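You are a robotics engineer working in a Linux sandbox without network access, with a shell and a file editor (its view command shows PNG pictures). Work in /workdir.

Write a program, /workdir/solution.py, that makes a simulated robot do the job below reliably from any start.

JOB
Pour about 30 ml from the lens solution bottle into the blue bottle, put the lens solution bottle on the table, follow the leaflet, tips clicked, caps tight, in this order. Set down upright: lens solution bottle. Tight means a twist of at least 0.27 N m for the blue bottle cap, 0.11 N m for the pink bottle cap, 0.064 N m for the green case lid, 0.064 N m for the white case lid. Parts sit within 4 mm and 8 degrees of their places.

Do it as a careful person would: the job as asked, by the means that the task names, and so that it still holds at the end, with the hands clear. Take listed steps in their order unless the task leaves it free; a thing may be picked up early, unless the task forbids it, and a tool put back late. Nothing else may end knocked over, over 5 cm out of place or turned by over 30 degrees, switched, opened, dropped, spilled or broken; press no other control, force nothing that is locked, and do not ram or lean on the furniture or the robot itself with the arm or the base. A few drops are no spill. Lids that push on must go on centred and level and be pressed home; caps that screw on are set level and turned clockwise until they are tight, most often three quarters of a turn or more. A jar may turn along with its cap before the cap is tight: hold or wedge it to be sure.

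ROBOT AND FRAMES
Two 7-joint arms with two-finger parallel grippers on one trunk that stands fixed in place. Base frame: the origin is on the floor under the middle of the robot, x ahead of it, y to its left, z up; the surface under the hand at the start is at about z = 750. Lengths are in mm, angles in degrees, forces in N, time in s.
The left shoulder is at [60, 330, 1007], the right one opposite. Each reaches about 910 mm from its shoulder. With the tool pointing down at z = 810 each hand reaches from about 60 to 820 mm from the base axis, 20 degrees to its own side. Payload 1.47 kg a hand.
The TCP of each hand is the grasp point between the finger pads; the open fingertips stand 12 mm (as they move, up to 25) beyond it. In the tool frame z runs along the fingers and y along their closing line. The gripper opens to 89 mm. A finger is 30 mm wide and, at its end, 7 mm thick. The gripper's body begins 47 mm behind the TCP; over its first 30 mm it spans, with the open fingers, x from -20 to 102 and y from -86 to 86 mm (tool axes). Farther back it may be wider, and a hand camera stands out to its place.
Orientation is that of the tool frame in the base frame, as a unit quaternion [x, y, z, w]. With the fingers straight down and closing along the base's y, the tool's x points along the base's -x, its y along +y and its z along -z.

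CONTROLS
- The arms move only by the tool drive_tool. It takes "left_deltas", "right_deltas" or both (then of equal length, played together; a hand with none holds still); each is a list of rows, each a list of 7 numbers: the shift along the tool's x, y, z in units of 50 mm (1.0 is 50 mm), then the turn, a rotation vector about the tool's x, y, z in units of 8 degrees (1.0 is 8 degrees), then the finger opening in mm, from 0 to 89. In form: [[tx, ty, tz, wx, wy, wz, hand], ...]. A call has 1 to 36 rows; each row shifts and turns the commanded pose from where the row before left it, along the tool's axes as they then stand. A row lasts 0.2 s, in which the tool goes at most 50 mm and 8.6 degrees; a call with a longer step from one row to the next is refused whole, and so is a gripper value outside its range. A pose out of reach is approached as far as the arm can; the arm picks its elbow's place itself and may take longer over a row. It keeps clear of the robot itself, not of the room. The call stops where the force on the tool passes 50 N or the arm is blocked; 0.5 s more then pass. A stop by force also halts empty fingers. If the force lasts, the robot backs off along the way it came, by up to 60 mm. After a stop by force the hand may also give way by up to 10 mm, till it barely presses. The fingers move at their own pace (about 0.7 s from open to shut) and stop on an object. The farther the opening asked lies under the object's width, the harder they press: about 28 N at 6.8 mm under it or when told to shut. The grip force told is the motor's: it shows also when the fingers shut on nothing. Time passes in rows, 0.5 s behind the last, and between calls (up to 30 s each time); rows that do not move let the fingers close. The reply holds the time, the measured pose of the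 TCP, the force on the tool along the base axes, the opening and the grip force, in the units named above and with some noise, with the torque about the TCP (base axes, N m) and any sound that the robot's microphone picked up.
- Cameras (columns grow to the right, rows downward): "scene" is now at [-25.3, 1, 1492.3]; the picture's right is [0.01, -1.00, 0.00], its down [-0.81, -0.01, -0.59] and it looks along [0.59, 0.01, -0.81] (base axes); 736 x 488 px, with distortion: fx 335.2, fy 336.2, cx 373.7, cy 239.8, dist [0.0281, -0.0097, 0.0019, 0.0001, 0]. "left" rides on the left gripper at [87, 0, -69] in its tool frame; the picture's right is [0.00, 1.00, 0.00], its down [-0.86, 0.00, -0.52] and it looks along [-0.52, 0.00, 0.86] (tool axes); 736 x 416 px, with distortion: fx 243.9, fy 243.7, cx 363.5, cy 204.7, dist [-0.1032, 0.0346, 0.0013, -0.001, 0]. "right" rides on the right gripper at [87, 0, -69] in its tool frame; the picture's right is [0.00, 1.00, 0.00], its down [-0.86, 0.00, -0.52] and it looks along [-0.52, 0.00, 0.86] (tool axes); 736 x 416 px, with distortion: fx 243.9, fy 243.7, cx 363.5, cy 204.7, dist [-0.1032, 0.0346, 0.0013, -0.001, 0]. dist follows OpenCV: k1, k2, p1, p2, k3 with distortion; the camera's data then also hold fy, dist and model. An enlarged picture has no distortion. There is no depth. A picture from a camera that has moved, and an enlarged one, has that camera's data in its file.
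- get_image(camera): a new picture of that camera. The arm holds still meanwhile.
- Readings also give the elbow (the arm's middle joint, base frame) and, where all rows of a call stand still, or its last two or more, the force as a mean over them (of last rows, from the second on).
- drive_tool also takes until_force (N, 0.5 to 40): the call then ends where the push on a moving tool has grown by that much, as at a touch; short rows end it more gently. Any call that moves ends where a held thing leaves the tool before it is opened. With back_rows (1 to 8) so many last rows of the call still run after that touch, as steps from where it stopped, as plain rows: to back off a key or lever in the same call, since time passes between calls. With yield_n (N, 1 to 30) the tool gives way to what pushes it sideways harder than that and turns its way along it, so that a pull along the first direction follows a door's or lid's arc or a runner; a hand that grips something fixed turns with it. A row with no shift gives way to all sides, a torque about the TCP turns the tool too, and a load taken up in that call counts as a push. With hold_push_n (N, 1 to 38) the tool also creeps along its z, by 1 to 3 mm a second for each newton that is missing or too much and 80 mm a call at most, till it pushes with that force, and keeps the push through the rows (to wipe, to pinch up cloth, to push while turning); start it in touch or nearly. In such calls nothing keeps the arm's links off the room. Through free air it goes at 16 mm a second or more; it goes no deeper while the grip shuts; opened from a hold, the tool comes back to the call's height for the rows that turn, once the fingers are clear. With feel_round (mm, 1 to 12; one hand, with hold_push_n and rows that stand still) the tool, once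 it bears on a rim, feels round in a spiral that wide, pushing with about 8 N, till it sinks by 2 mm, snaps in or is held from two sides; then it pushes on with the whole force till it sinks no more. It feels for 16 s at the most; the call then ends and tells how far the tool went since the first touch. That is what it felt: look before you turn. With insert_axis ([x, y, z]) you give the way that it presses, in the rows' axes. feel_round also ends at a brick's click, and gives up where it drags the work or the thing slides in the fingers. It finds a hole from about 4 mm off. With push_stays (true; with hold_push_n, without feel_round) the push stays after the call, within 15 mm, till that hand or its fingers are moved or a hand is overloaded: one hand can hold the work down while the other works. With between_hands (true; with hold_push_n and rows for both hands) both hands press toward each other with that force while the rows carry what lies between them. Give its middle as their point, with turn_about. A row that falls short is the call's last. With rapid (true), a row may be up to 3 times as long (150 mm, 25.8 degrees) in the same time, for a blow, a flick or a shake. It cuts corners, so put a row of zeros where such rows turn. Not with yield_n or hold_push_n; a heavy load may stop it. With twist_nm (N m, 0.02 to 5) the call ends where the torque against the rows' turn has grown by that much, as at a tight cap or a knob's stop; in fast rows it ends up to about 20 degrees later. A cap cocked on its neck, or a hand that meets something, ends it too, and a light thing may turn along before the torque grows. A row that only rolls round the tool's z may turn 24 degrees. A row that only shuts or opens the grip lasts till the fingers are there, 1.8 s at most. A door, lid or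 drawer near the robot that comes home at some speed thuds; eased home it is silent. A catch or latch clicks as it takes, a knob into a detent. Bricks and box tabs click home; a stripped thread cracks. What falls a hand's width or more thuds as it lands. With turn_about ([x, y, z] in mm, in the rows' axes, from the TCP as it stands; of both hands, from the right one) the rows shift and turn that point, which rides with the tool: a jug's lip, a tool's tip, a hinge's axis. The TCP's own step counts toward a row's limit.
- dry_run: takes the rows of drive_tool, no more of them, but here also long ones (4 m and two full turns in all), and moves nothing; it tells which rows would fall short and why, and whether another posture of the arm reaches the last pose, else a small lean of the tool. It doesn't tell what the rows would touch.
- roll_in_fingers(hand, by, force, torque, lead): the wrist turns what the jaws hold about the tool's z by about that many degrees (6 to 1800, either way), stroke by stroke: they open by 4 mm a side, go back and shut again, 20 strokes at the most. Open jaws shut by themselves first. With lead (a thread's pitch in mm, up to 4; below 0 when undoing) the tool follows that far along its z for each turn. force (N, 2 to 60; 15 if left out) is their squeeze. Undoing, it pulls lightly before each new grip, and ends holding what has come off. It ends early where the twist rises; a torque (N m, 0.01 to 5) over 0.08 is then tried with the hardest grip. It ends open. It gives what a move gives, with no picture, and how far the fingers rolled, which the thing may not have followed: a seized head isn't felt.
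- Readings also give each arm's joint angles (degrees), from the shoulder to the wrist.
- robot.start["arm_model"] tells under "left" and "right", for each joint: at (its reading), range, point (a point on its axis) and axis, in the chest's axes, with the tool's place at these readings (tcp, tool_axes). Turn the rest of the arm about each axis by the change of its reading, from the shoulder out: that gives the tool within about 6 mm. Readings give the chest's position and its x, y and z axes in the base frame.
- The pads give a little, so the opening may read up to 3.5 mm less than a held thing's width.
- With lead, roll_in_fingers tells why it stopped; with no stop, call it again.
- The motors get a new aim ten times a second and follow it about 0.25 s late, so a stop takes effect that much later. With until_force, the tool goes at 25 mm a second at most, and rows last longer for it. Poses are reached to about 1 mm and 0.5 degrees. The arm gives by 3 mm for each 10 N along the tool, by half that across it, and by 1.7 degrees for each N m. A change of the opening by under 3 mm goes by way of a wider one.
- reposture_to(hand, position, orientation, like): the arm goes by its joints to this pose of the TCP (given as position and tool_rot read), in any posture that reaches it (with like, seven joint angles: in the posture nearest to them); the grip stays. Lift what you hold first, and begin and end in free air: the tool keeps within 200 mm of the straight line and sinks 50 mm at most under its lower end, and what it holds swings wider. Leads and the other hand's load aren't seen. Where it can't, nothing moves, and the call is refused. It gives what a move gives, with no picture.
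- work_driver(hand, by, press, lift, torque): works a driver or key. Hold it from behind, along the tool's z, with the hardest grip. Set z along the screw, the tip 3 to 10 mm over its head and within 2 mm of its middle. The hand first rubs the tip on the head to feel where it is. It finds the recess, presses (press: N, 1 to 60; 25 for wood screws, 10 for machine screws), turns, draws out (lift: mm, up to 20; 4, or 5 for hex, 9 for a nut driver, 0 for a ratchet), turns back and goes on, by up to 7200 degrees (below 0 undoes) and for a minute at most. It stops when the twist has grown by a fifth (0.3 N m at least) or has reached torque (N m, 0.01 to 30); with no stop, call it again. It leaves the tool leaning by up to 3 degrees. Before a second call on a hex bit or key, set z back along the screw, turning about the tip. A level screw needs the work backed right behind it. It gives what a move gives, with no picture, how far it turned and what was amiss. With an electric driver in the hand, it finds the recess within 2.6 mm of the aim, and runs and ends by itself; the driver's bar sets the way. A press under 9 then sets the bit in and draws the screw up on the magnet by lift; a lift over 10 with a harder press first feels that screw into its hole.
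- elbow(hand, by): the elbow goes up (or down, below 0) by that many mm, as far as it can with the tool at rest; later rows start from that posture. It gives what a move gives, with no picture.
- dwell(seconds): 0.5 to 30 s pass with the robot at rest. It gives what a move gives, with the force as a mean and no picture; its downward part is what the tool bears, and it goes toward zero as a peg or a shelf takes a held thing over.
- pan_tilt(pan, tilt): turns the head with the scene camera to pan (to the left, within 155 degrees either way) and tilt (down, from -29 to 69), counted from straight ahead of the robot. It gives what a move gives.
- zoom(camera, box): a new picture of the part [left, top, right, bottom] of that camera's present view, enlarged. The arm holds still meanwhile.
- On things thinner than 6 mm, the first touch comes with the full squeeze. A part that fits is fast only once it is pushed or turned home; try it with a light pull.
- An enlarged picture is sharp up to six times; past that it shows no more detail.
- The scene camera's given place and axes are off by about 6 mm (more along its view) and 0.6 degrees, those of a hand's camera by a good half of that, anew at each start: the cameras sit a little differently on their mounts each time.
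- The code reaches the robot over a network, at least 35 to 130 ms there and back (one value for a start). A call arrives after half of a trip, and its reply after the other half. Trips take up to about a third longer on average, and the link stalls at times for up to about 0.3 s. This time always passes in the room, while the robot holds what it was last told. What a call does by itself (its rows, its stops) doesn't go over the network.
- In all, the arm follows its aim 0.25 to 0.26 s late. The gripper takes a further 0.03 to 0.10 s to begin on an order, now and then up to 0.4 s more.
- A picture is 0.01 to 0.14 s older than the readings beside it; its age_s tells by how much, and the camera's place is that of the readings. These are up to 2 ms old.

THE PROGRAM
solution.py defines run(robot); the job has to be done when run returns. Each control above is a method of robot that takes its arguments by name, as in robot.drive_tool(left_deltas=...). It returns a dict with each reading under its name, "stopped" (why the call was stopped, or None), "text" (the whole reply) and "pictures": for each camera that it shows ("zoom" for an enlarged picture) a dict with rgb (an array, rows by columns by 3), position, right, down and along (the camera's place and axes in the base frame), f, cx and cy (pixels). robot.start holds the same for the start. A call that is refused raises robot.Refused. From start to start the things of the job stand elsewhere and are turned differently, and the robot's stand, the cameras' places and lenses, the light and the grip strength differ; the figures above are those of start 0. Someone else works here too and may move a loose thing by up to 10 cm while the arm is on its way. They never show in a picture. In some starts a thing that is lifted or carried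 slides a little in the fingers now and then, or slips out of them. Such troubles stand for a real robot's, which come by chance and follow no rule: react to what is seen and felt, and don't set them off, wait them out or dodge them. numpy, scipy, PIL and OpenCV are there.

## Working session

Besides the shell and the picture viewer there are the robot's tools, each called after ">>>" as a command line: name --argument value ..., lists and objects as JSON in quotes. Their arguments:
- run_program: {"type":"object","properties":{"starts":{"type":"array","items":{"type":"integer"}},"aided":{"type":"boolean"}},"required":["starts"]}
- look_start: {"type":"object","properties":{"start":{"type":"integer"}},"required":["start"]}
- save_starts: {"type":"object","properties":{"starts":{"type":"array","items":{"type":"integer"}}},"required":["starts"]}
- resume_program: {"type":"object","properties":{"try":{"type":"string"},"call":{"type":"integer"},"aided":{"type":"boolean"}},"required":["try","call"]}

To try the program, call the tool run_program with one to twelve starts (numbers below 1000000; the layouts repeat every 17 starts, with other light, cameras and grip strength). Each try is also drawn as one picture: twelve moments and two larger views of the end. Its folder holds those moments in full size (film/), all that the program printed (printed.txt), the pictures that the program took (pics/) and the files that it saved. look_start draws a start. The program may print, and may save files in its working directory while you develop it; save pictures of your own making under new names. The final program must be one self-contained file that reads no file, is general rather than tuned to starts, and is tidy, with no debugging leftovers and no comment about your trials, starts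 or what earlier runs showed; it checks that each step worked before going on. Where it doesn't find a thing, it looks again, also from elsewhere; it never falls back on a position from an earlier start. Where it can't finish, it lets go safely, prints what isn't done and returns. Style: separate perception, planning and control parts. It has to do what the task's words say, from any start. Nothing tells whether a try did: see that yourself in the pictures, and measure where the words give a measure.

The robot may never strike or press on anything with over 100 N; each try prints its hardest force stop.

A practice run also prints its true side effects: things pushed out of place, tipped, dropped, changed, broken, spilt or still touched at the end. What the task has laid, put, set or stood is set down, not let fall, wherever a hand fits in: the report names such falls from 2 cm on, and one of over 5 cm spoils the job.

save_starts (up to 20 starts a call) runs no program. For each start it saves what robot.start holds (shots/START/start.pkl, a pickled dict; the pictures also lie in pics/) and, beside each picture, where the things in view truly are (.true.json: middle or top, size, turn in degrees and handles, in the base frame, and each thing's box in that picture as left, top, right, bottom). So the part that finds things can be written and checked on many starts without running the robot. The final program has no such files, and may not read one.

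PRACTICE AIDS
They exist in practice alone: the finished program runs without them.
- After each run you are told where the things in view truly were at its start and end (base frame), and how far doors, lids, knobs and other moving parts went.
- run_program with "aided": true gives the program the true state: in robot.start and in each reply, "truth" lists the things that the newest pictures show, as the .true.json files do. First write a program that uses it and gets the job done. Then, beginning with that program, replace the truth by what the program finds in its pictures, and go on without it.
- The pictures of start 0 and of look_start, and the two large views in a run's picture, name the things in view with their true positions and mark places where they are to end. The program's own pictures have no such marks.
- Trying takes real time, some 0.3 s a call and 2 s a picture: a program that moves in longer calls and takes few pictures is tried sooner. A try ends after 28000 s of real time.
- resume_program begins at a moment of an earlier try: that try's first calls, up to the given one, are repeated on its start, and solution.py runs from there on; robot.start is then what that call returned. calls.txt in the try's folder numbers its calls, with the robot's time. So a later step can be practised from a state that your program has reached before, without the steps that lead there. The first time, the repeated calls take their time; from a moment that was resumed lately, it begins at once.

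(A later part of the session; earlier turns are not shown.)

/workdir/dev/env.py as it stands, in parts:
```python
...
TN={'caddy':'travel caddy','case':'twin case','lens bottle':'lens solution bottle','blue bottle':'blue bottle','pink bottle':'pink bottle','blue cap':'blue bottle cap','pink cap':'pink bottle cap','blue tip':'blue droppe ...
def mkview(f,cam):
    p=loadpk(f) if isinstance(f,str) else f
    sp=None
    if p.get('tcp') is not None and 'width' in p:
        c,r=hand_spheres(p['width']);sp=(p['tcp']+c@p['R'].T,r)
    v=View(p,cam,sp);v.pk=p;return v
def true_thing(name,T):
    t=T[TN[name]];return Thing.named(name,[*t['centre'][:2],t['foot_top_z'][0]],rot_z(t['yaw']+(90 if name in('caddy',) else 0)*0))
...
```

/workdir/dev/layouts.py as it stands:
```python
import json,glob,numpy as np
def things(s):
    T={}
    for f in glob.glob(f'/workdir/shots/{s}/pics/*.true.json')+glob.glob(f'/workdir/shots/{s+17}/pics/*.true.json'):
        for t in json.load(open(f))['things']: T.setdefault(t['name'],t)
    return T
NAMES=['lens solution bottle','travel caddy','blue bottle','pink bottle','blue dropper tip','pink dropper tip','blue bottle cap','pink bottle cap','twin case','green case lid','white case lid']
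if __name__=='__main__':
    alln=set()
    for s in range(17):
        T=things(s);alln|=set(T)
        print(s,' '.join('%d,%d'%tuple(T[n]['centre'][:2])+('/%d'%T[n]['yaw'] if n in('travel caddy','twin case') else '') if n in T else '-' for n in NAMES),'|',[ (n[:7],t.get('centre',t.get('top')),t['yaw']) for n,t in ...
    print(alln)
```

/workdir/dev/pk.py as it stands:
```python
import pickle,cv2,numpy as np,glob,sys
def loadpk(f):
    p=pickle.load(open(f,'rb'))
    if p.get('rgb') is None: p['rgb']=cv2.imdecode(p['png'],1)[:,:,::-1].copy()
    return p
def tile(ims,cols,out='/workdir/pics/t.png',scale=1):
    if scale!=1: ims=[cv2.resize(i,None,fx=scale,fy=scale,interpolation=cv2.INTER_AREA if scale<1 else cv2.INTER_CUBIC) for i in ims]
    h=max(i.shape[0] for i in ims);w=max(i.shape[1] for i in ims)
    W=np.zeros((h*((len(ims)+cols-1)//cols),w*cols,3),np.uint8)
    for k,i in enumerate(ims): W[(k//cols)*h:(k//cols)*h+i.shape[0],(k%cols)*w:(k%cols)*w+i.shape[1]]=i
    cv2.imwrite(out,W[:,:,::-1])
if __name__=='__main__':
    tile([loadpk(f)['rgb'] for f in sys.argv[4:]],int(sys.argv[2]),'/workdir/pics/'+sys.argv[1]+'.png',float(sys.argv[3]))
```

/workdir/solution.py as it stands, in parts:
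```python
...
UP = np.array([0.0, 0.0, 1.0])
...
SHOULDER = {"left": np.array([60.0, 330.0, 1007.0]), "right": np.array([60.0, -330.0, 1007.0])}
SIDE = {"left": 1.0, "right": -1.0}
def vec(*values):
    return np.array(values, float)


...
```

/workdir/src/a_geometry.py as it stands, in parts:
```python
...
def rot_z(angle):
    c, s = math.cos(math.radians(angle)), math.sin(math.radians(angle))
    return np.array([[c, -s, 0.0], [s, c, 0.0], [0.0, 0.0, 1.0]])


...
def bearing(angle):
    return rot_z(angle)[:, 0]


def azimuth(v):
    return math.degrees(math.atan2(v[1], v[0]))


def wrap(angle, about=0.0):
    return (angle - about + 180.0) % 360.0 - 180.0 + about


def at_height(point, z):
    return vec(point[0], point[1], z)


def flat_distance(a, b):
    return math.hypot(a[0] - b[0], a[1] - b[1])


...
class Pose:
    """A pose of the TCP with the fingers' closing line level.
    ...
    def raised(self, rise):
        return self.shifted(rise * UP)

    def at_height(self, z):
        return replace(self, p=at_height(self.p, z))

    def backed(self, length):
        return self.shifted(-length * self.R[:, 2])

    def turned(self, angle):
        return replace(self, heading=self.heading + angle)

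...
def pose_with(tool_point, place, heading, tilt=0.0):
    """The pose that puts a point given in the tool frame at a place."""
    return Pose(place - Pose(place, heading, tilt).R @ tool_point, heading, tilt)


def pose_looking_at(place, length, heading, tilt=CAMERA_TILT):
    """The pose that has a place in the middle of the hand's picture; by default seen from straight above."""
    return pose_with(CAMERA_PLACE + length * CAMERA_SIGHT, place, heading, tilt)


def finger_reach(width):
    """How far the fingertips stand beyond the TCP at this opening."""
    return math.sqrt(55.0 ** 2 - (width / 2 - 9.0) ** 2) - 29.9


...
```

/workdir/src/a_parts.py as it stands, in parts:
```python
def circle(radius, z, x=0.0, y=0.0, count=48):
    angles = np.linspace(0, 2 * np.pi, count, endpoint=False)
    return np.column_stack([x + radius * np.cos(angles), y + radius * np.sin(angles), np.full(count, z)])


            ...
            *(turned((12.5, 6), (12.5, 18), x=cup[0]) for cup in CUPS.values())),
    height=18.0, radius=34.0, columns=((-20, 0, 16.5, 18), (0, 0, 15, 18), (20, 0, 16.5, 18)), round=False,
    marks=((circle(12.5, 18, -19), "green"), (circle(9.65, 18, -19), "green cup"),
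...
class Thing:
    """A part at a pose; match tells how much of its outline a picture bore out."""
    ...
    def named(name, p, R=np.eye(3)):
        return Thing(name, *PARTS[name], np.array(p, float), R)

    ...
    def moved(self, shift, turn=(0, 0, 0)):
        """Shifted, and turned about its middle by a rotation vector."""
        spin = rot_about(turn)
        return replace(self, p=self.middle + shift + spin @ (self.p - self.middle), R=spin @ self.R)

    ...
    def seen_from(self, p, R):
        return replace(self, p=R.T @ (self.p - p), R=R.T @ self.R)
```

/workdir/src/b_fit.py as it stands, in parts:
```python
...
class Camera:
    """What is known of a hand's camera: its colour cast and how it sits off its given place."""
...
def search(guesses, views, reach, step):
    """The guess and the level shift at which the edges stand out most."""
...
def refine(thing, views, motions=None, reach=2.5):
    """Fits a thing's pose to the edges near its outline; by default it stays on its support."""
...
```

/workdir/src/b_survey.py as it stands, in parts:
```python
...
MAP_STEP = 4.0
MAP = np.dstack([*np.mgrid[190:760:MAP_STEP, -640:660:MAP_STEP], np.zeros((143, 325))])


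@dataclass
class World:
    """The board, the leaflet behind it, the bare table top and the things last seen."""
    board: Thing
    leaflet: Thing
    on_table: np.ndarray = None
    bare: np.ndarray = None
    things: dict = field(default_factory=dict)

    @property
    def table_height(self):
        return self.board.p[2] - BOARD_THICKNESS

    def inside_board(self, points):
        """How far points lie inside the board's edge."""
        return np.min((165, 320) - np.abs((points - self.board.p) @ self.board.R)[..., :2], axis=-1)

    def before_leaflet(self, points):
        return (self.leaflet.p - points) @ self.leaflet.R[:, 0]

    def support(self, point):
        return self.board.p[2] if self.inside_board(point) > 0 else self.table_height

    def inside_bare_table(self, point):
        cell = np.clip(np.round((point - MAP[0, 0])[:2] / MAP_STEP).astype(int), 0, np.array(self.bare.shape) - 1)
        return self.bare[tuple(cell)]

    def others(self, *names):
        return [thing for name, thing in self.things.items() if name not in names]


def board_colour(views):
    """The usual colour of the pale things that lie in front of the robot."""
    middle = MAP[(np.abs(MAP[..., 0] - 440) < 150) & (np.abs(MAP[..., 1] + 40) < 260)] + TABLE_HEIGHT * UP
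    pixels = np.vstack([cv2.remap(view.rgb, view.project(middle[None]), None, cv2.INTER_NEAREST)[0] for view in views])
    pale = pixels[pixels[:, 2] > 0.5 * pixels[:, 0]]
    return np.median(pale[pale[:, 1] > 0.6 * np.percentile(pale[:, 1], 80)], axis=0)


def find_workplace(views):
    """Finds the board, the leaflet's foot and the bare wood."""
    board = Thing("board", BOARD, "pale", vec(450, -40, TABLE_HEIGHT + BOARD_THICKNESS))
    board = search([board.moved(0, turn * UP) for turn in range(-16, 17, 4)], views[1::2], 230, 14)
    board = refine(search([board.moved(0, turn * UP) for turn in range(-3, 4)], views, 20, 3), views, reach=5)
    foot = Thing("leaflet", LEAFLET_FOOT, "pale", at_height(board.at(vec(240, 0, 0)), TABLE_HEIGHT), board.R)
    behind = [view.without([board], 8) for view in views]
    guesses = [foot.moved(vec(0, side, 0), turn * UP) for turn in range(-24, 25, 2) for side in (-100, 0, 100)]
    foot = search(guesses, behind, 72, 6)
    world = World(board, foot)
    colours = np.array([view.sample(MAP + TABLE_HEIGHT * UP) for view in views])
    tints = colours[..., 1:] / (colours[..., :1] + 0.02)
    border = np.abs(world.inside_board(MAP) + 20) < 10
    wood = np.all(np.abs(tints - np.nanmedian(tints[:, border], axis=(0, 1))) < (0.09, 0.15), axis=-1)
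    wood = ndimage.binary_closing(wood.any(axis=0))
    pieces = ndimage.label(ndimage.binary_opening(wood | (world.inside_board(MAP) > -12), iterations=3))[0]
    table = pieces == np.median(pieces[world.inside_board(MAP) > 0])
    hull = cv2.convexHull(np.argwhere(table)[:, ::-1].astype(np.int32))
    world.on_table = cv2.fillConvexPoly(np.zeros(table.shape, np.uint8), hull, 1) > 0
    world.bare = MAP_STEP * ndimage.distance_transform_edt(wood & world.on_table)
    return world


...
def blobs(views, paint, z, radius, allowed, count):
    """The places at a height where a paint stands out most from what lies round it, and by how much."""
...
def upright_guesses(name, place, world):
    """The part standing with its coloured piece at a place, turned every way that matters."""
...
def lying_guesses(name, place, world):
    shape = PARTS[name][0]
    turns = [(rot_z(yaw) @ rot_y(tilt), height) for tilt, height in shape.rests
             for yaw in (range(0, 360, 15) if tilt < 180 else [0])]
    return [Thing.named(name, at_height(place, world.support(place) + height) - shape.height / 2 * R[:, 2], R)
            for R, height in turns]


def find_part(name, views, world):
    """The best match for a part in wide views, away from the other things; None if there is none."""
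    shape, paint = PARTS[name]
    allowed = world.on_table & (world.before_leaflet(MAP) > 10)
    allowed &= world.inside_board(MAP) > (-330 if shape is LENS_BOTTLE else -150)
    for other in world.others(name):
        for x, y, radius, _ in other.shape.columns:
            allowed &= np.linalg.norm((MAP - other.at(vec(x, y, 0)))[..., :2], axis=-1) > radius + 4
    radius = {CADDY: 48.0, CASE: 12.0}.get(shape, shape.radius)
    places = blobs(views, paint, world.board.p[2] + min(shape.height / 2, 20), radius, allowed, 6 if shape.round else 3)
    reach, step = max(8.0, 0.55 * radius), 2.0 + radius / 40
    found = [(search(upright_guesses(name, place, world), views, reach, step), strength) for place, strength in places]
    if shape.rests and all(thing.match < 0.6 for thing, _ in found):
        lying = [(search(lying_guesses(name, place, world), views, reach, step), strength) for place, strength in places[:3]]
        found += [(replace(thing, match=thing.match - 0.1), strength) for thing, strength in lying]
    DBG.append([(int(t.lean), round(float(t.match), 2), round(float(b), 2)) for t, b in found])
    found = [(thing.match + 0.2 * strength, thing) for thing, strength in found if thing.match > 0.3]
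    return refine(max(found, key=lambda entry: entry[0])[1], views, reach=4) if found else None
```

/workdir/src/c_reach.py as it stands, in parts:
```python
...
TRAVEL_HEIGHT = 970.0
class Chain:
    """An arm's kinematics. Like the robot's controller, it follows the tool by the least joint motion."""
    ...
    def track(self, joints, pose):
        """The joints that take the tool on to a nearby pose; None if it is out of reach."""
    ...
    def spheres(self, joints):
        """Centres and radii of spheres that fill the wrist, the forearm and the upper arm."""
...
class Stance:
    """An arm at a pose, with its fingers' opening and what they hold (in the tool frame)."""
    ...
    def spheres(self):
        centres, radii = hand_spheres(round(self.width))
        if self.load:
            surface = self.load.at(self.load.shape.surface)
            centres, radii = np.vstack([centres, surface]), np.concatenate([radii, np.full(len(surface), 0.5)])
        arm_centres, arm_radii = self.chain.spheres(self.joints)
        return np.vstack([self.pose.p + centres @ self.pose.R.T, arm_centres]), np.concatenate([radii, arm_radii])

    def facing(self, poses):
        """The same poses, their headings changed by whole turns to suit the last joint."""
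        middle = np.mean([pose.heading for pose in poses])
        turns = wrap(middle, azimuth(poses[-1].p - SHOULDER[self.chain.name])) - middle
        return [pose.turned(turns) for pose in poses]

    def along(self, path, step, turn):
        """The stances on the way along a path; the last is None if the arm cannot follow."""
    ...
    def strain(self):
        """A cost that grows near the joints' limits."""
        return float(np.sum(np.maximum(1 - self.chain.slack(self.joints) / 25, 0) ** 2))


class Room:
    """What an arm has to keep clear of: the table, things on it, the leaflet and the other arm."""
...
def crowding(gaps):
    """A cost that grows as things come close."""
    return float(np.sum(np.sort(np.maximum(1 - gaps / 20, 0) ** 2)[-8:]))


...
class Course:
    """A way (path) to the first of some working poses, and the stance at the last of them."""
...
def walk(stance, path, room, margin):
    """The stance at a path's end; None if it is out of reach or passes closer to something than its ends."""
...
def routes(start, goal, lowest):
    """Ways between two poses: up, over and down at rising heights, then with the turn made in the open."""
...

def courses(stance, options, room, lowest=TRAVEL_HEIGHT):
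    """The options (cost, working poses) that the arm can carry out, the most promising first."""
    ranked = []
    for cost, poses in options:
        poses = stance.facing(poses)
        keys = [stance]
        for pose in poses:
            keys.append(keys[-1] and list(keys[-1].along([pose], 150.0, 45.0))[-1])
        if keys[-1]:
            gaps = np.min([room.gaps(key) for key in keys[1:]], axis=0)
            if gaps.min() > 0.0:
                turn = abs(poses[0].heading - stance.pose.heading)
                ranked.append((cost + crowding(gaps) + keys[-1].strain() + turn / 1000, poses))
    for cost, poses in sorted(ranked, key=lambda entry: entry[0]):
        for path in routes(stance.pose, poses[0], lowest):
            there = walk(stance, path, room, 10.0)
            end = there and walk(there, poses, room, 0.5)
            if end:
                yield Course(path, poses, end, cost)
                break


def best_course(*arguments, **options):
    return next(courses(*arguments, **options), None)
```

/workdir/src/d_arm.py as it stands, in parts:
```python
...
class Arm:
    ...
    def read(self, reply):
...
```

```bash
cd /workdir && python3 - <<'E'
p='src/b_survey.py';s=open(p).read()
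s=s.replace("MAP = np.dstack([*np.mgrid[190:760:MAP_STEP, -640:660:MAP_STEP], np.zeros((143, 325))])",
"MAP = np.mgrid[190:870:MAP_STEP, -640:680:MAP_STEP, 0:1].transpose(1, 2, 3, 0)[:, :, 0]")
a=s.index("@dataclass\nclass World");b=s.index("def board_colour")
s=s[:a]+'''@dataclass
class World:
    """The board, the leaflet behind it, the bare table top, other people's clutter and the parts last seen.

    seated: the names of the parts that sit in the caddy and go where it goes.
    """
    board: Thing
    leaflet: Thing
    on_table: np.ndarray = None
    wood: np.ndarray = None
    clutter: list = field(default_factory=list)
    things: dict = field(default_factory=dict)
    seated: set = field(default_factory=set)

    @property
    def table_height(self):
        return self.board.p[2] - BOARD_THICKNESS

    def inside_board(self, points):
        """How far points lie inside the board's edge."""
        return np.min((165, 320) - np.abs((points - self.board.p) @ self.board.R)[..., :2], axis=-1)

    def off_leaflet(self, points):
        """At least how far points are from the leaflet and its stand."""
        behind, aside, height = np.moveaxis((points - self.leaflet.p) @ self.leaflet.R, -1, 0)
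        lean = math.radians(LEAFLET_LEAN)
        return np.max([height * math.sin(lean) - behind * math.cos(lean), np.abs(aside) - 230,
                       height - LEAFLET_HEIGHT, behind - 220], axis=0)

    def support(self, points, margin=0.0):
        return np.where(self.inside_board(points) > -margin, self.board.p[2], self.table_height)

    def others(self, *names):
        return [thing for name, thing in self.things.items() if name not in names]

    def room_round(self, points, *ignored):
        """How far points are from the nearest part."""
        columns = np.array([column for thing in self.others(*ignored) for column in thing.columns] + [(0, 0, 0, 0)])
        return (np.linalg.norm(points[..., None, :2] - columns[:, :2], axis=-1) - columns[:, 2]).min(axis=-1)

    def update(self, thing):
        if thing.name == "caddy" and self.seated:
            old = self.things["caddy"]
            for name in self.seated:
                self.things[name] = self.things[name].seen_from(old.p, old.R).carried(thing.p, thing.R)
        self.things[thing.name] = thing
        return thing


'''+s[b:]
s=s.replace('''    world.bare = MAP_STEP * ndimage.distance_transform_edt(wood & world.on_table)
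    return world
''','''    world.wood = wood & world.on_table
    return world


def find_clutter(world):
    """Columns over whatever stands on the table and is no part of the job; wide things count as tall."""
    ground = MAP + world.table_height * UP
    covered = world.on_table & ~world.wood & (world.inside_board(MAP) < -12) & (world.off_leaflet(ground) > 10)
    for thing in world.others():
        covered &= np.linalg.norm((MAP - thing.p)[..., :2], axis=-1) > thing.shape.radius + 0.3 * thing.shape.height + 8
    pieces, count = ndimage.label(ndimage.binary_opening(covered, iterations=2))
    depth = MAP_STEP * ndimage.distance_transform_edt(pieces)
    heights = [45.0 if depth[pieces == piece].max(initial=0) < 30 else 180.0 for piece in range(count + 1)]
    return [(*MAP[row, column, :2], 17.0, world.table_height + heights[pieces[row, column]])
            for row, column in np.argwhere(pieces) if row % 5 == 0 and column % 5 == 0]
''')
a=s.index("def find_part(")
s=s[:a]+'''def candidates(name, views, world, allowed):
    """Likely poses of a part in wide views, each with a score."""
    shape, paint = PARTS[name]
    allowed = allowed & (world.inside_board(MAP) > (-330 if shape is LENS_BOTTLE else -150))
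    radius = {CADDY: 48.0, CASE: 12.0}.get(shape, shape.radius)
    places = blobs(views, paint, world.board.p[2] + min(shape.height / 2, 20), radius, allowed, 6 if shape.round else 3)
    reach, step = max(10.0, 0.55 * radius, 0.2 * shape.height), 2.0 + radius / 40
    found = [(search(upright_guesses(name, place, world), views, reach, step), strength) for place, strength in places]
    if shape.rests and all(thing.match < 0.6 for thing, _ in found):
        lying = [(search(lying_guesses(name, place, world), views, reach, step), strength) for place, strength in places[:3]]
        found += [(replace(thing, match=thing.match - 0.1), strength) for thing, strength in lying]
    return [(thing.match + 0.2 * strength, thing) for thing, strength in found if thing.match > 0.3]


def find_parts(names, views, world):
    """Puts the named parts into the world where wide views show them; what is not seen stays where it was."""
    allowed = world.on_table & (world.off_leaflet(MAP + world.table_height * UP) > 10)
    carried = world.seated if "caddy" in names else ()
    scored = [(0.55, world.things[name]) for name in names if name in world.things]
    free = allowed & (world.room_round(MAP, *names, *carried) > 4)
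    for name in names:
        scored += candidates(name, views, world, free)
    missing = set(names)
    for _, thing in sorted(scored, key=lambda entry: (entry[1].shape is not CADDY, -entry[0])):
        ignored = (*missing, *carried) if "caddy" in missing else missing
        if thing.name in missing and world.room_round(thing.middle, *ignored) > 0.5 * min(thing.shape.radius, 18):
            missing.remove(thing.name)
            if thing is not world.things.get(thing.name):
                world.update(refine(thing, views, reach=4))
    for name in missing - {"caddy"}:
        world.things.pop(name, None)


def free_spots(world, near, radius, on_board, *ignored):
    """Places where a thing of this radius has room to stand, those nearest to a wished place first."""
    if on_board:
        room = world.inside_board(MAP)
    else:
        room = MAP_STEP * ndimage.distance_transform_edt(world.wood & (world.inside_board(MAP) < 0))
    spots = MAP[::4, ::4][room[::4, ::4] > radius]
    spots = spots[world.room_round(spots, *ignored) > radius + 12]
    order = np.argsort(np.linalg.norm((spots - near)[:, :2], axis=1))
    return [at_height(spot, world.support(spot)) for spot in spots[order]]
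'''
open(p,'w').write(s)
E
cat > dev/t6.py <<'E'
exec(open('/workdir/dev/env.py').read())
ims=[];WS={}
for s in (0,1,2,3,4,10):
    cams={h:Camera() for h in SIDE};V=[];T={}
    for h in SIDE:
        vs=[mkview(f,cams[h]) for f in sorted(glob.glob(f'runs/025_start{s}/s_{h}*.pk'))]
        if vs: cams[h].board_colour=board_colour(vs)
        V+=vs
    for v in V: T.update({t['name']:t for t in v.pk['truth']})
    t0=time.time();W=find_workplace(V);find_parts(list(PARTS),V,W);W.clutter=find_clutter(W)
    print(s,len(V),'leaf',W.leaflet.p,[T[n]['centre'] for n in('leaflet',) if n in T],len(W.clutter),'%.1fs'%(time.time()-t0),' '.join('%s %.0f/%.2f'%(n[:6],flat_distance(t.middle,T[TN[n]]['centre']),t.match) for n,t in W.things.items()))
    im=np.dstack([W.wood*120,W.on_table*60,W.on_table*0]).astype(np.uint8)
    for x,y,r,top in W.clutter+[c for t in W.others() for c in t.columns]:
        cv2.circle(im,(int((y+640)/4),int((x-190)/4)),int(r/4),(255,0,0) if top>900 else (0,255,255),1)
    sp=free_spots(W,W.board.at(vec(230,410,0)),55,False,'lens bottle')[0];cv2.circle(im,(int((sp[1]+640)/4),int((sp[0]-190)/4)),8,(255,255,255),-1)
    ims.append(im[::-1,::-1])
tile(ims,3,scale=1.4)
E
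python3 dev/t6.py
```

```text
0 3 leaf [649.01 -94.18 750.  ] [[746.0, -102.0, 883.0]] 94 2.7s caddy 5/0.56 blue c 3/0.52 pink t 5/0.88 pink c 4/0.76 blue t 4/0.67 white  5/1.00 lens b 2/0.47 green  3/0.56 case 6/0.49 blue b 4/0.53 pink b 4/0.55
1 3 leaf [ 672.91 -144.99  750.  ] [] 46 2.9s caddy 2/0.58 white  4/0.62 blue t 2/0.61 pink t 3/0.72 blue c 3/0.46 lens b 3/0.46 green  3/0.45 case 5/0.42 pink b 1/0.55 blue b 1/0.42 pink c 725/0.31
2 6 leaf [641.72  16.09 750.  ] [[732.0, 8.0, 883.0]] 91 5.3s caddy 2/0.58 white  2/0.74 blue t 2/0.65 blue c 3/0.55 pink c 2/0.55 pink t 1/0.60 case 1/0.46 lens b 2/0.35 pink b 1/0.68 blue b 1/0.41 green  3/0.44
3 3 leaf [653.85 -51.94 750.  ] [] 113 3.8s caddy 8/0.47 blue c 2/0.55 blue t 2/0.70 green  4/0.50 pink c 4/0.62 pink t 5/0.49 lens b 1/0.57 white  4/0.49 case 4/0.49 blue b 5/0.44 pink b 2/0.41
4 3 leaf [ 642.3 -144.9  750. ] [[741.0, -137.0, 883.0]] 61 3.5s caddy 7/0.66 blue t 7/0.69 blue c 6/0.64 pink t 8/0.90 white  6/0.85 green  6/0.70 pink c 7/0.73 case 7/0.42 lens b 6/0.54 pink b 7/0.58 blue b 7/0.42
10 6 leaf [721.2   37.22 750.  ] [] 107 5.2s caddy 2/0.77 white  1/0.84 green  2/0.63 blue c 1/0.68 blue t 3/0.63 pink c 2/0.67 pink t 1/0.85 lens b 0/0.66 case 0/0.55 blue b 1/0.70 pink b 1/0.60
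```

View /workdir/pics/t.png

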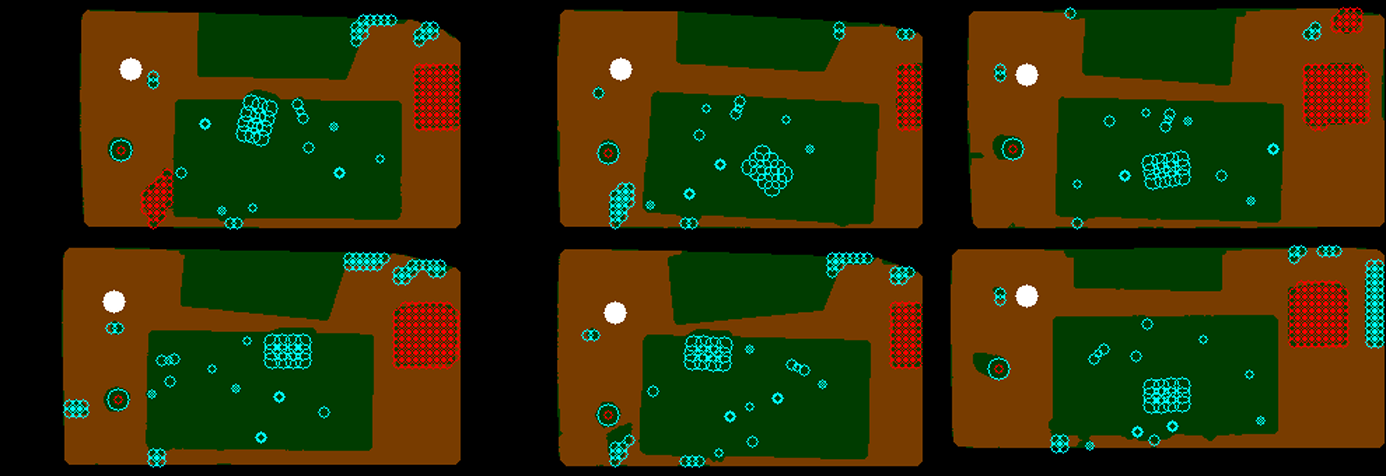

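```bash
cd /workdir && python3 - <<'E'
p='src/b_survey.py';s=open(p).read()
s=s.replace("    wood: np.ndarray = None\n","    wood: np.ndarray = None\n    covered: np.ndarray = None\n")
s=s.replace("    world.wood = wood & world.on_table\n","    world.wood = wood & world.on_table\n    world.covered = ~wood & world.on_table & (np.isfinite(colours[..., 0]).sum(axis=0) > 1)\n")
s=s.replace("covered = world.on_table & ~world.wood & (","covered = world.covered & (")
open(p,'w').write(s)
p='src/c_reach.py';s=open(p).read()
s=s.replace('''        arm_centres, arm_radii = self.chain.spheres(self.joints)
        return np.vstack([self.pose.p + centres @ self.pose.R.T, arm_centres]), np.concatenate([radii, arm_radii])
''','''        centres = self.pose.p + centres @ self.pose.R.T
        if self.joints is None:
            return centres, radii
        arm_centres, arm_radii = self.chain.spheres(self.joints)
        return np.vstack([centres, arm_centres]), np.concatenate([radii, arm_radii])
''')
a=s.index("def courses(");b=s.index("def best_course")
s=s[:a]+'''def courses(stance, options, room, lowest=TRAVEL_HEIGHT, **at_work):
    """The options (cost, working poses) that the arm can carry out, the most promising first.

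    at_work: the opening or load that the hand has at the working poses, if they are not its present ones.
    """
    working, ranked = replace(stance, **at_work), []
    for cost, poses in options:
        if all(room.gaps(replace(working, pose=pose, joints=None)).min() > 0 for pose in poses[::-1]):
            poses = stance.facing(poses)
            first = list(working.along(poses[:1], 200.0, 60.0))[-1]
            keys = [first, *first.along(poses[1:], 200.0, 60.0)] if first else [None]
            gaps = keys[-1] and np.min([room.gaps(key) for key in keys], axis=0)
            if keys[-1] and gaps.min() > 0:
                cost += crowding(gaps) + first.strain() + keys[-1].strain()
                ranked.append((cost + abs(poses[0].heading - stance.pose.heading) / 1000, poses, first))
    for cost, poses, first in sorted(ranked, key=lambda entry: entry[0]):
        for path in routes(stance.pose, poses[0], lowest) if walk(first, poses, room, 0.5) else ():
            there = walk(stance, path, room, 10.0)
            end = there and walk(replace(there, **at_work), poses, room, 0.5)
            if end:
                yield Course(path, poses, end, cost)
                break


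'''+s[b:]
open(p,'w').write(s)
E
cat > src/c_steps.py <<'E'


# =============================================================================
# Planning: the poses for each kind of step
# =============================================================================

PARKED = {name: Pose(vec(250, 560 * side, 1150), 0.0) for name, side in SIDE.items()}
PARKED_JOINTS = vec(-50, -32, 0, 116, 0, 96, -50)


@dataclass(frozen=True)
class Grip:
    """The fingertips' height over a part's foot, and their opening before, during and after the hold."""
    height: float
    approach: float
    held: float
    release: float


GRIPS = {BOTTLE: Grip(34, 48, 34.8, 44), TIP: Grip(12, 28, 10.5, 22), CAP: Grip(14, 45, 31.8, 39),
         LID: Grip(5, 42, 30.7, 35), CASE: Grip(10, 75, 62.8, 70), LENS_BOTTLE: Grip(72, OPEN, 65.2, OPEN)}


@dataclass(frozen=True)
class Seat:
    """Where a part's foot belongs on another part, how deep it goes in, and the push that takes it there."""
    base: str
    place: np.ndarray
    depth: float
    push: float


SEATS = {"case": Seat("caddy", SLOT, 7.0, 6.0)}
for colour, well in WELLS.items():
    SEATS[f"{colour} bottle"] = Seat("caddy", well, 24.0, 4.0)
    SEATS[f"{colour} tip"] = Seat(f"{colour} bottle", 69.0 * UP, 7.0, 16.0)
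    SEATS[f"{colour} cap"] = Seat(f"{colour} tip", -2.0 * UP, 26.0, 3.0)
for colour, cup in CUPS.items():
    SEATS[f"{colour} lid"] = Seat("case", cup + 11.5 * UP, 6.5, 3.0)


def in_its_seat(name, world):
    base = world.things[SEATS[name].base]
    return Thing.named(name, base.at(SEATS[name].place), rot_z(base.yaw))


def grasp_pose(thing, heading):
    """From above for a small part; from the side, with the camera on top, for the lens bottle."""
    grip = GRIPS[thing.shape]
    if thing.shape is LENS_BOTTLE:
        return pose_with(vec(0, 0, 6), thing.at(grip.height * UP), heading, 70.0)
    if not thing.shape.round:
        heading = thing.yaw + 90 + 180 * round((heading - thing.yaw - 90) / 180)
    return pose_with(finger_reach(grip.held) * UP, thing.at(grip.height * UP), heading)


def before_grasp(thing, pose):
    if thing.shape is LENS_BOTTLE:
        return pose.backed(75)
    return pose.raised(thing.shape.height - GRIPS[thing.shape].height + 35)


def headings_for(thing):
    return range(0, 360, 10) if thing.shape.round else (thing.yaw - 90, thing.yaw + 90)


def pose_holding(load, target, heading):
    """The pose in which a held part stands upright at a target."""
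    tilt = math.degrees(math.atan2(load.R[0, 2], -load.R[2, 2]))
    if not load.shape.round:
        heading = wrap(target.yaw - azimuth(Pose(load.p, 0.0, tilt).R @ load.R[:, 0]), heading)
    return pose_with(load.p, target.p, heading, tilt)


def carrying_height(stance, world):
    """The lowest height of the TCP at which a load passes over the loose parts."""
    tops = [thing.top[2] for thing in world.others("lens bottle", *world.seated)] + [world.things["caddy"].top[2]]
    load = stance.load.carried(stance.pose.p, stance.pose.R)
    return stance.pose.p[2] - load.at(load.shape.surface)[:, 2].min() + max(tops) + 14


def pick_courses(stance, thing, room):
    """Ways to take a part; each ends with the part lifted."""
    poses = [grasp_pose(thing, heading) for heading in headings_for(thing)]
    grip = GRIPS[thing.shape]
    for course in courses(replace(stance, width=grip.approach), [(0, [before_grasp(thing, pose), pose]) for pose in poses], room):
        pose = course.end.pose
        holding = replace(course.end, width=grip.held, load=thing.seen_from(pose.p, pose.R))
        lifted = list(holding.along([pose.raised(30)], 30.0, 8.0))[-1]
        if lifted:
            yield replace(course, end=lifted)


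def put_course(stance, target, depth, room):
    """A way to bring the held part over a target, to lower it there and to let go."""
    load = stance.load
    poses = [pose_holding(load, target, heading) for heading in (headings_for(load) if load.shape.round else [0.0])]
    options = [(0, [pose.raised(depth + 35), pose, before_grasp(load, pose)]) for pose in poses]
    return best_course(stance, options, room, carrying_height(stance, room.world), load=None, width=GRIPS[load.shape].release)


def transfer(stances, thing, targets, depth, world):
    """The best way for one arm to take a part to the first of some targets that can be reached: (pick, target)."""
    rooms = {name: Room(world, other_arm(stances, name), [thing.name]) for name in stances}
    picks = [pick for name, stance in stances.items()
             for pick in itertools.islice(pick_courses(stance, thing, rooms[name]), 1 if thing.shape.round else 2)]
    for target in targets if picks else ():
        found = [(pick, put_course(pick.end, target, depth, rooms[pick.end.chain.name])) for pick in picks]
        found = [(pick.cost + put.cost, pick) for pick, put in found if put]
        if found:
            return min(found, key=lambda entry: entry[0])[1], target
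    return None, None


def other_arm(stances, name):
    return next(stance for key, stance in stances.items() if key != name)


def standing_places(thing, world, near, room=None, count=12):
    """The part standing on free spots, well apart, near a wished place."""
    on_board, chosen = thing.shape is not LENS_BOTTLE, []
    for spot in free_spots(world, near, room or thing.shape.radius + 18, on_board, thing.name):
        if len(chosen) < count and all(flat_distance(spot, other) > 30 for other in chosen):
            chosen.append(spot)
    yaws = [0.0] if thing.shape.round else [world.things["caddy"].yaw + turn for turn in (0, 90, 180)]
    return [Thing.named(thing.name, spot, rot_z(yaw)) for spot in chosen for yaw in yaws]


# ----- Caps and lids

def holding_pose(bottle, heading, tilt):
    return pose_with(vec(0, 0, 14), bottle.at(46 * UP), heading, tilt)


def turning_pose(thing, heading):
    return grasp_pose(thing, heading).raised(2.0 if thing.shape is CAP else 0.0)


def turning_course(stance, thing, room, spans):
    """A way to a cap or lid and the widest clockwise stroke for which there is room."""
    options = []
    for span, heading in itertools.product(spans, range(0, 360, 6 if min(spans) > 30 else 3)):
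        start = turning_pose(thing, heading)
        stroke = [start.turned(-angle) for angle in np.linspace(0, span, 2 + span // 25)]
        options.append((120 / span, [before_grasp(thing, start), *stroke]))
    return best_course(stance, options, room, width=GRIPS[thing.shape].release + 1)


def capping_courses(stances, cap, bottle, world):
    """A way for one arm to hold the bottle from the side and for the other to turn its cap: (hold, turn)."""
    found = []
    for name, stance in stances.items():
        turner = other_arm(stances, name)
        if not turning_course(turner, cap, Room(world, stance, [cap.name]), [36]):
            continue
        poses = [holding_pose(bottle, heading, tilt) for heading in range(0, 360, 8) for tilt in (70, 76, 82)]
        options = [(abs(pose.tilt - 76) / 20, [pose.backed(55), pose]) for pose in poses]
        holds = courses(replace(stance, width=48), options, Room(world, turner, [bottle.name, cap.name]))
        for hold in itertools.islice(holds, 12):
            turn = turning_course(turner, cap, Room(world, replace(hold.end, width=35), [cap.name]), [36, 60, 90])
            found += [(hold.cost + turn.cost, hold, turn)] if turn else []
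            if len(found) % 3 == 0 and turn:
                break
    return min(found, key=lambda entry: entry[0])[1:] if found else (None, None)


def lid_course(stances, lid, world):
    found = [turning_course(stance, lid, Room(world, other_arm(stances, name), [lid.name]), [12, 18, 24, 36])
             for name, stance in stances.items()]
    return min(filter(None, found), key=lambda course: course.cost, default=None)


# ----- Pouring

LIP_PATH = ((0, -70, 110), (45, -24, 34), (62, -4, 15), (70, 2, 11), (78, 4, 8.5), (95, 3, 8.5))


def pouring_pose(load, mouth, heading, lean):
    """The pose in which the held bottle leans by so much, its lip on LIP_PATH: (lean, past the mouth, over it)."""
    leans, past, over = np.transpose(LIP_PATH)
    place = mouth + np.interp(lean, leans, past) * bearing(heading) + np.interp(lean, leans, over) * UP
    lip = load.top + 11.0 * np.cross(load.R[:, 2], (0, 1, 0))
    return pose_with(lip, place, heading, pose_holding(load, load, heading).tilt - lean)


def watching_course(stance, bottle, heading, world, room):
    """A way to a pose from which the level in the bottle and the lip over it can be seen."""
    options = []
    columns = np.array([column for thing in world.others(bottle.name, "lens bottle") for column in thing.columns])
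    for side, angle, length in itertools.product((-1, 1), range(40, 131, 10), (220, 260, 300)):
        pose = pose_looking_at(bottle.at(50 * UP), length, heading + side * angle, CAMERA_TILT - 62)
        sight = np.linspace(bottle.at(22 * UP), pose.p + pose.R @ CAMERA_PLACE, 20)
        near = distance.cdist(sight[:, :2], columns[:, :2]) < columns[:, 2] + 20
        if not np.any(near & (sight[:, 2:] < columns[:, 3] + 4)):
            options.append((abs(angle - 85) / 40 + (length - 220) / 100, [pose]))
    return best_course(replace(stance, width=OPEN), options, room)


def pouring_courses(stance, watcher, bottle, world):
    """A way for the hand with the lens bottle to pour and for the other to watch: (pour, watch)."""
    options = [(0, [pouring_pose(stance.load, bottle.top, heading, lean) for lean in (0, 22, 45, 62, 70, 78, 88)])
               for heading in range(0, 360, 10)]
    room, found = Room(world, watcher, ["lens bottle"]), []
    for pour in itertools.islice(courses(stance, options, room, carrying_height(stance, world)), 10):
        watch = watching_course(watcher, bottle, pour.end.pose.heading, world, Room(world, pour.end, ["lens bottle"]))
        if watch and walk(pour.end, pour.poses[::-1], Room(world, watch.end, ["lens bottle"]), 0.5):
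            found.append((pour.cost + watch.cost, pour, watch))
        if len(found) == 3:
            break
    return min(found, key=lambda entry: entry[0])[1:] if found else (None, None)


# ----- Looking

def survey_poses(name, attempt):
    """Views from above, from the hand's own side across the table; they differ from one attempt to the next."""
    offset = 45 * min(attempt, 1) * bearing(137 * attempt)
    return [pose_looking_at(vec(x, SIDE[name] * y, 780) + offset, 400, 0.0) for x, y in ((400, 420), (470, 150), (380, -130))]


def calibration_options(name, caddy):
    """For each of several very different views of the caddy, the poses that come near it."""
    ahead = azimuth(caddy.p - SHOULDER[name])
    for turn, tilt in ((-90, 5), (-35, 50), (0, 20), (35, 50), (90, 5)):
        yield [(abs(aside) / 20 + abs(lean) / 10 + (length - 270) / 60,
                [pose_looking_at(caddy.top, length, ahead + turn + aside, tilt + lean)])
               for aside in (-40, -20, 0, 20, 40) for lean in (-10, 0, 15) for length in (270, 330)]
E
cat > dev/sim.py <<'E'
exec(open('/workdir/dev/env.py').read())
import layouts
d0=pickle.load(open('/workdir/shots/0/start.pkl','rb'))
CH={n:Chain(d0,n) for n in SIDE}
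def parked():
    return {n:Stance(CH[n],PARKED[n],CH[n].track(PARKED_JOINTS,PARKED[n]),OPEN) for n in SIDE}
def world_of(s,rng=None):
    T=layouts.things(s);tc=T['table']['top']
    b=T.get('cream work board');bp=vec(*b['centre'][:2],758) if b else vec(tc[0]-250,{3:-75,11:55,12:-90}[s],758)
    R=rot_z(b['yaw']+90 if b else 0)
    W=World(Thing('board',BOARD,'pale',bp,R),Thing('leaflet',LEAFLET_FOOT,'pale',vec(bp[0]+215,bp[1],750),np.eye(3)))
    W.on_table=W.wood=(MAP[...,0]>bp[0]-200)&(MAP[...,1]<bp[1]+600)&(W.off_leaflet(MAP+750*UP)>0)
    for n in PARTS: W.things[n]=true_thing(n,T)
    L=W.things['lens bottle'].p;W.clutter=[(L[0]+165,L[1]+20,25,795)]
    return W
def job(W,say):
    S=parked();ok=True
    for n in S:
        st=S[n];k=0
        for opts in calibration_options(n,W.things['caddy']):
            c=best_course(st,opts,Room(W,other_arm(S,n)))
            if c: st=c.end;k+=1
        if k<5: say('cal',n[0],k)
    L=W.things['lens bottle'];t0=time.time()
    pick,tg=transfer(S,L,standing_places(L,W,W.board.at(vec(230,410,0))),0,W)
    if not pick: say('NO LENS PICK');return False
    pour,watch=pouring_courses(pick.end,S['right'],W.things['blue bottle'],W)
    say('lens h%d'%pick.poses[0].heading,'->%d,%d'%tuple(tg.p[:2]-W.board.p[:2]),*(['pour h%d %.1f w%d %.1f'%(pour.end.pose.heading,pour.cost,wrap(watch.end.pose.heading-pour.end.pose.heading),watch.cost)] if pour else ['NO POUR']),'%.0fs|'%(time.time()-t0))
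    W.things['lens bottle']=tg
    for n in ('blue bottle','pink bottle','blue tip','pink tip','blue cap','pink cap','case','green lid','white lid'):
        t0=time.time();t=W.things[n]
        pick,tg=transfer(S,t,[in_its_seat(n,W)],SEATS[n].depth,W);o=''
        if not pick:
            pick,tg=transfer(S,t,standing_places(t,W,vec(400,0,0)),0,W);o='relay'
            if pick: W.things[n]=t=tg;pick,tg=transfer(S,t,[in_its_seat(n,W)],SEATS[n].depth,W)
        if not pick: say('NO',n,o);ok=False
        W.things[n]=in_its_seat(n,W);W.seated.add(n)
        o=(pick.end.chain.name[0].upper() if pick else '')+o
        if 'cap' in n:
            h,c=capping_courses(S,W.things[n],W.things[n[:4]+' bottle'],W)
            o+=' %s%d/%d %.1f %d %.1f'%(h.end.chain.name[0],h.end.pose.heading,h.end.pose.tilt,h.cost,c.poses[0].heading-c.end.pose.heading,c.cost) if h else ' NO HOLD'
            if not h: ok=False
        if 'lid' in n:
            c=lid_course(S,W.things[n],W);o+=' %s%d'%(c.end.chain.name[0],c.poses[0].heading-c.end.pose.heading) if c else ' NO TURN'
            if not c: ok=False
        say(o+(' %.0fs'%(time.time()-t0) if time.time()-t0>5 else '')+',')
    return ok
if __name__=='__main__':
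    for s in map(int,sys.argv[1:]):
        out=[];t0=time.time();job(world_of(s),lambda *a:out.extend(map(str,a)));print(s,*out,'%.0fs'%(time.time()-t0),flush=True)
E
export OMP_NUM_THREADS=1; (timeout 550 python3 dev/sim.py 0 1 2 3 4 5 6 7 8 > /tmp/a.txt 2>&1 & timeout 550 python3 dev/sim.py 9 10 11 12 13 14 15 16 > /tmp/b.txt 2>&1; wait); cat /tmp/a.txt /tmp/b.txt
```

```text
0 lens h90 ->222,416 NO POUR 1s| R, R, L, R, R l-88/76 3.4 90 2.2 5s, L l-96/76 3.5 90 2.3 8s, NO case relay relay, NO green lid relay relay NO TURN, NO white lid relay relay NO TURN, 23s
1 lens h130 ->254,396 NO POUR 0s| L, L, R, R, L NO HOLD, NO pink cap relay relay l-112/76 3.1 90 2.2, R, NO green lid relay relay NO TURN, R NO TURN, 11s
2 lens h119 ->243,407 NO POUR 0s| L, R, L, L, L r128/76 4.3 60 3.3, L l-128/76 4.3 60 2.9, R, NO green lid relay relay NO TURN, R NO TURN, 11s
3 lens h140 ->237,404 NO POUR 1s| R, L, R, L, R NO HOLD, L l-96/76 3.1 90 2.3, L, R NO TURN, R NO TURN, 12s
4 lens h90 ->236,404 NO POUR 0s| L, L, R, R, L l-80/76 3.4 90 2.2, L r88/76 3.4 90 2.3, R, NO green lid relay relay NO TURN, L NO TURN, 15s
5 lens h120 ->258,393 NO POUR 1s| L, R, L, R, L r112/76 4.2 60 2.8, R l-120/76 3.4 90 2.6, L, NO green lid relay relay NO TURN, NO white lid relay relay NO TURN 7s, 17s
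6 lens h160 ->223,407 NO POUR 1s| L, R, R, R, L l-136/76 3.4 60 2.8, L r160/76 4.8 60 2.8, L, R NO TURN, NO white lid relay relay NO TURN, 15s
7 lens h100 ->210,411 NO POUR 1s| L, L, L, R, L NO HOLD, R l-120/76 2.7 90 2.3, R, R NO TURN, NO white lid relay relay NO TURN, 15s
8 lens h170 ->241,398 NO POUR 1s| R, L, L, R, R NO HOLD, L l-128/76 3.1 60 2.7, L, NO green lid relay relay NO TURN, NO white lid relay relay NO TURN, 13s
9 cal l 4 lens h119 ->249,401 NO POUR 1s| L, L, L, L, L l-136/76 2.8 60 2.8, R r119/76 4.2 60 3.1, R, NO green lid relay relay NO TURN, L NO TURN, 13s
10 lens h120 ->228,411 NO POUR 0s| L, L, NO blue tip relay relay, L, L l-128/76 3.0 60 2.8, L r128/76 3.0 60 2.9, L, R NO TURN, R NO TURN, 13s
11 lens h70 ->233,402 NO POUR 0s| L, L, L, R, L r120/76 2.7 90 2.7, L l-120/76 3.9 60 2.8, L, R NO TURN, L NO TURN, 13s
12 lens h110 ->216,421 NO POUR 1s| L, R, L, R, L l-120/76 3.1 90 2.5, R r152/76 3.9 60 2.9, R, L NO TURN, R NO TURN, 15s
13 cal l 4 lens h130 ->228,417 NO POUR 0s| L, L, R, R, L l-120/76 3.4 90 2.3, R l-104/76 4.7 90 2.2, R, L NO TURN, NO white lid relay relay NO TURN, 14s
14 cal l 4 lens h90 ->230,398 NO POUR 1s| L, L, L, L, L l-120/76 3.0 90 2.4, R r136/76 4.4 60 3.3 5s, L, R NO TURN, L NO TURN, 13s
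15 lens h130 ->241,397 NO POUR 1s| L, R, L, L, R l-112/76 4.1 90 2.3 5s, L l-136/76 2.9 60 2.8, L, NO green lid relay relay NO TURN, NO white lid relay relay NO TURN, 16s
16 lens h120 ->251,392 NO POUR 1s| R, L, L, R, L r184/76 3.6 60 2.9, L r168/76 4.4 90 2.4, R, L NO TURN, NO white lid relay relay NO TURN, 17s
```

```bash
cd /workdir && sed -i 's/columns=((-20, 0, 16.5, 18), (0, 0, 15, 18), (20, 0, 16.5, 18)), round=False,/round=False,\n    columns=((-19, 0, 12.5, 18), (19, 0, 12.5, 18), (-20, 0, 16.5, 6), (0, 0, 15, 6), (20, 0, 16.5, 6)),/' src/a_parts.py && cat > dev/t7.py <<'E'
exec(open('/workdir/dev/sim.py').read().split("if __name__")[0])
W=world_of(6);S=parked()
def why(room,st):
    g=room.gaps(st);k=g.argmin();n=len(room.columns)
    return '%.1f %s'%(g[k],room.columns[k].round() if k<n else ('ground','leaf','other')[k-n])
for n in ('blue bottle','pink bottle','blue tip','pink tip','blue cap','pink cap','case','green lid','white lid'):
    W.things[n]=in_its_seat(n,W)
    if 'cap' in n: W.things[n]=W.things[n].moved(-4*UP)
cy=W.things['caddy'].yaw
for h in range(-60,61,8):
    st=replace(S['left'],pose=turning_pose(W.things['white lid'],cy+h),joints=None,width=36)
    print(h,why(Room(W,S['right'],['white lid']),st),'|',why(Room(W,S['right'],['white lid','green lid']),st))
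W=world_of(6);L=W.things['lens bottle'];pick=next(pick_courses(S['left'],L,Room(W,S['right'],['lens bottle'])))
B=W.things['blue bottle'];print(B.p)
for lean in (0,22,45,62,70,78,88):
    st=replace(pick.end,pose=pouring_pose(pick.end.load,B.top,-80,lean),joints=None);print(lean,st.pose,why(Room(W,S['right'],['lens bottle']),st))
E
python3 dev/t7.py
```

```text
-60 -5.7 [302. -36.  16. 804.] | -0.9 [302. -36.  12. 797.]
-52 -4.6 [302. -36.  16. 804.] | -0.4 [302. -36.  12. 797.]
-44 -5.2 [ 319. -109.   17.  859.] | -5.2 [ 319. -109.   17.  859.]
-36 -10.5 [ 319. -109.   17.  859.] | -10.5 [ 319. -109.   17.  859.]
-28 -12.2 [ 319. -109.   17.  859.] | -12.2 [ 319. -109.   17.  859.]
-20 -13.3 [ 319. -109.   17.  859.] | -13.3 [ 319. -109.   17.  859.]
-12 -11.3 [ 319. -109.   17.  859.] | -11.3 [ 319. -109.   17.  859.]
-4 -10.1 [ 319. -109.   17.  859.] | -10.1 [ 319. -109.   17.  859.]
4 -3.1 [ 319. -109.   17.  859.] | -3.1 [ 319. -109.   17.  859.]
12 3.4 [ 319. -109.   17.  859.] | 3.4 [ 319. -109.   17.  859.]
20 6.2 [284. -69.  12. 797.] | 6.2 [284. -69.  12. 797.]
28 3.4 [302. -36.  16. 804.] | 5.5 [354. -42.  17. 859.]
36 -0.2 [354. -42.  17. 859.] | -0.2 [354. -42.  17. 859.]
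44 -2.5 [302. -36.  16. 804.] | -2.3 [354. -42.  17. 859.]
52 -4.6 [302. -36.  16. 804.] | -2.3 [354. -42.  17. 859.]
60 -5.7 [302. -36.  16. 804.] | -1.4 [354. -42.  17. 859.]
[511.  87. 758.]
0 Pose(p=array([495.96, 172.32, 861.05]), heading=-80, tilt=70.0) -5.5 [515. 146.  17. 792.]
22 Pose(p=array([494.68, 179.58, 836.17]), heading=-80, tilt=48.0) -4.7 ground
45 Pose(p=array([494.6 , 179.98, 821.11]), heading=-80, tilt=25.0) -15.7 ground
62 Pose(p=array([496.23, 170.76, 824.75]), heading=-80, tilt=8.0) -1.7 ground
70 Pose(p=array([496.82, 167.4 , 832.26]), heading=-80, tilt=0.0) 3.1 [515. 146.  17. 792.]
78 Pose(p=array([497.  , 166.37, 841.53]), heading=-80, tilt=-8.0) 5.4 [511.  87.  14. 834.]
88 Pose(p=array([497.1 , 165.85, 856.23]), heading=-80, tilt=-18.0) 7.6 [511.  87.  14. 834.]
```

```bash
cd /workdir && sed -i 's/^LIP_PATH = .*/LIP_PATH = ((0, -70, 135), (45, -20, 75), (62, -2, 35), (70, 2, 17), (76, 4, 9.5), (95, 3, 8))/; s/for lean in (0, 22, 45, 62, 70, 78, 88)/for lean in (0, 22, 45, 62, 70, 76, 88)/' src/c_steps.py && sed -i "s/            if not h: ok=False/            if not h: ok=False\n            W.things[n]=W.things[n].moved(-4*UP)/" dev/sim.py && cat > dev/sims.sh <<'E'
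cd /workdir; export OMP_NUM_THREADS=1; (timeout 550 python3 dev/sim.py 0 1 2 3 4 5 6 7 8 > /tmp/a.txt 2>&1 & timeout 550 python3 dev/sim.py 9 10 11 12 13 14 15 16 > /tmp/b.txt 2>&1; wait); cat /tmp/a.txt /tmp/b.txt
E
bash dev/sims.sh
```

```text
0 lens h90 ->222,416 NO POUR 1s| R, R, L, R, R l-88/76 3.4 90 2.2, L l-96/76 3.5 90 2.3, R, R l18, R l18, 16s
1 lens h130 ->254,396 NO POUR 1s| L, L, R, R, L NO HOLD, NO pink cap relay relay l-112/76 3.1 90 2.2 5s, R, L l18, R r24, 13s
2 lens h119 ->243,407 pour h29 1.2 w-80 0.2 1s| L, R, R, L, L r128/76 4.3 60 3.3, L l-128/76 4.3 60 2.9, R, R r18, R l18, 13s
3 lens h140 ->237,404 pour h10 1.6 w-80 0.3 1s| R, L, R, L, R NO HOLD, L l-96/76 3.1 90 2.3 5s, L, R r18, R r18, 17s
4 lens h90 ->236,404 NO POUR 1s| L, L, R, R, L l-80/76 3.4 90 2.2, L r88/76 3.4 90 2.3, R, R l18, L l24, 17s
5 lens h120 ->258,393 pour h0 1.3 w-79 0.3 1s| L, R, L, R, L r112/76 4.2 60 2.8, R l-120/76 3.4 90 2.6, L, R l18, R r18, 16s
6 lens h160 ->223,407 pour h10 1.1 w-80 0.3 1s| L, R, R, R, L l-136/76 3.3 60 2.8, L r160/76 4.8 60 2.8, L, R l18, L l24, 18s
7 lens h100 ->210,411 NO POUR 1s| L, L, L, R, L NO HOLD, R l-120/76 2.7 90 2.3 5s, R, R l18, R l24, 18s
8 lens h170 ->241,398 pour h30 1.7 w-80 0.2 1s| R, L, L, R, R NO HOLD, L l-128/76 3.1 60 2.7, L, R l18, R l24, 15s
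9 cal l 4 lens h119 ->249,401 pour h-10 1.8 w-80 0.3 1s| L, L, L, L, L l-136/76 2.8 60 2.8, R r119/76 4.2 60 3.1, R, R l18, L l18, 13s
10 lens h120 ->228,411 pour h30 1.0 w-80 0.2 1s| L, L, NO blue tip relay relay, L, L l-120/76 3.1 60 2.7, L r128/76 3.0 60 2.9, L, R l18 7s, R l24, 19s
11 lens h70 ->233,402 NO POUR 2s| L, L, L, R, L r120/76 2.7 90 2.7, L l-120/76 3.9 60 2.8, L, R l18, L l24, 17s
12 lens h110 ->216,421 pour h9 1.0 w-80 0.3 2s| L, R, L, R, L l-120/76 3.1 90 2.5, R r152/76 3.9 60 2.9, R, L l18, R l24, 18s
13 cal l 4 lens h130 ->228,417 pour h19 1.9 w-80 0.5 1s| L, L, R, R, L l-120/76 3.4 90 2.3, R l-104/76 4.7 90 2.2, R, L l18, R l24, 17s
14 cal l 4 lens h90 ->230,398 NO POUR 1s| L, L, L, L, L l-120/76 3.0 90 2.4, R r136/76 4.4 60 3.3 5s, L, R l18, L l24, 14s
15 lens h130 ->241,397 pour h-39 1.1 w60 0.6 4s| L, R, L, L, R l-112/76 4.1 90 2.3 6s, L l-136/76 2.9 60 2.8, L, R l18, L l24, 20s
16 lens h120 ->251,392 pour h29 1.2 w-80 0.2 2s| R, L, L, R, L r184/76 3.6 60 2.9, L r168/76 4.4 90 2.4, R, L l18, L l24, 18s
```

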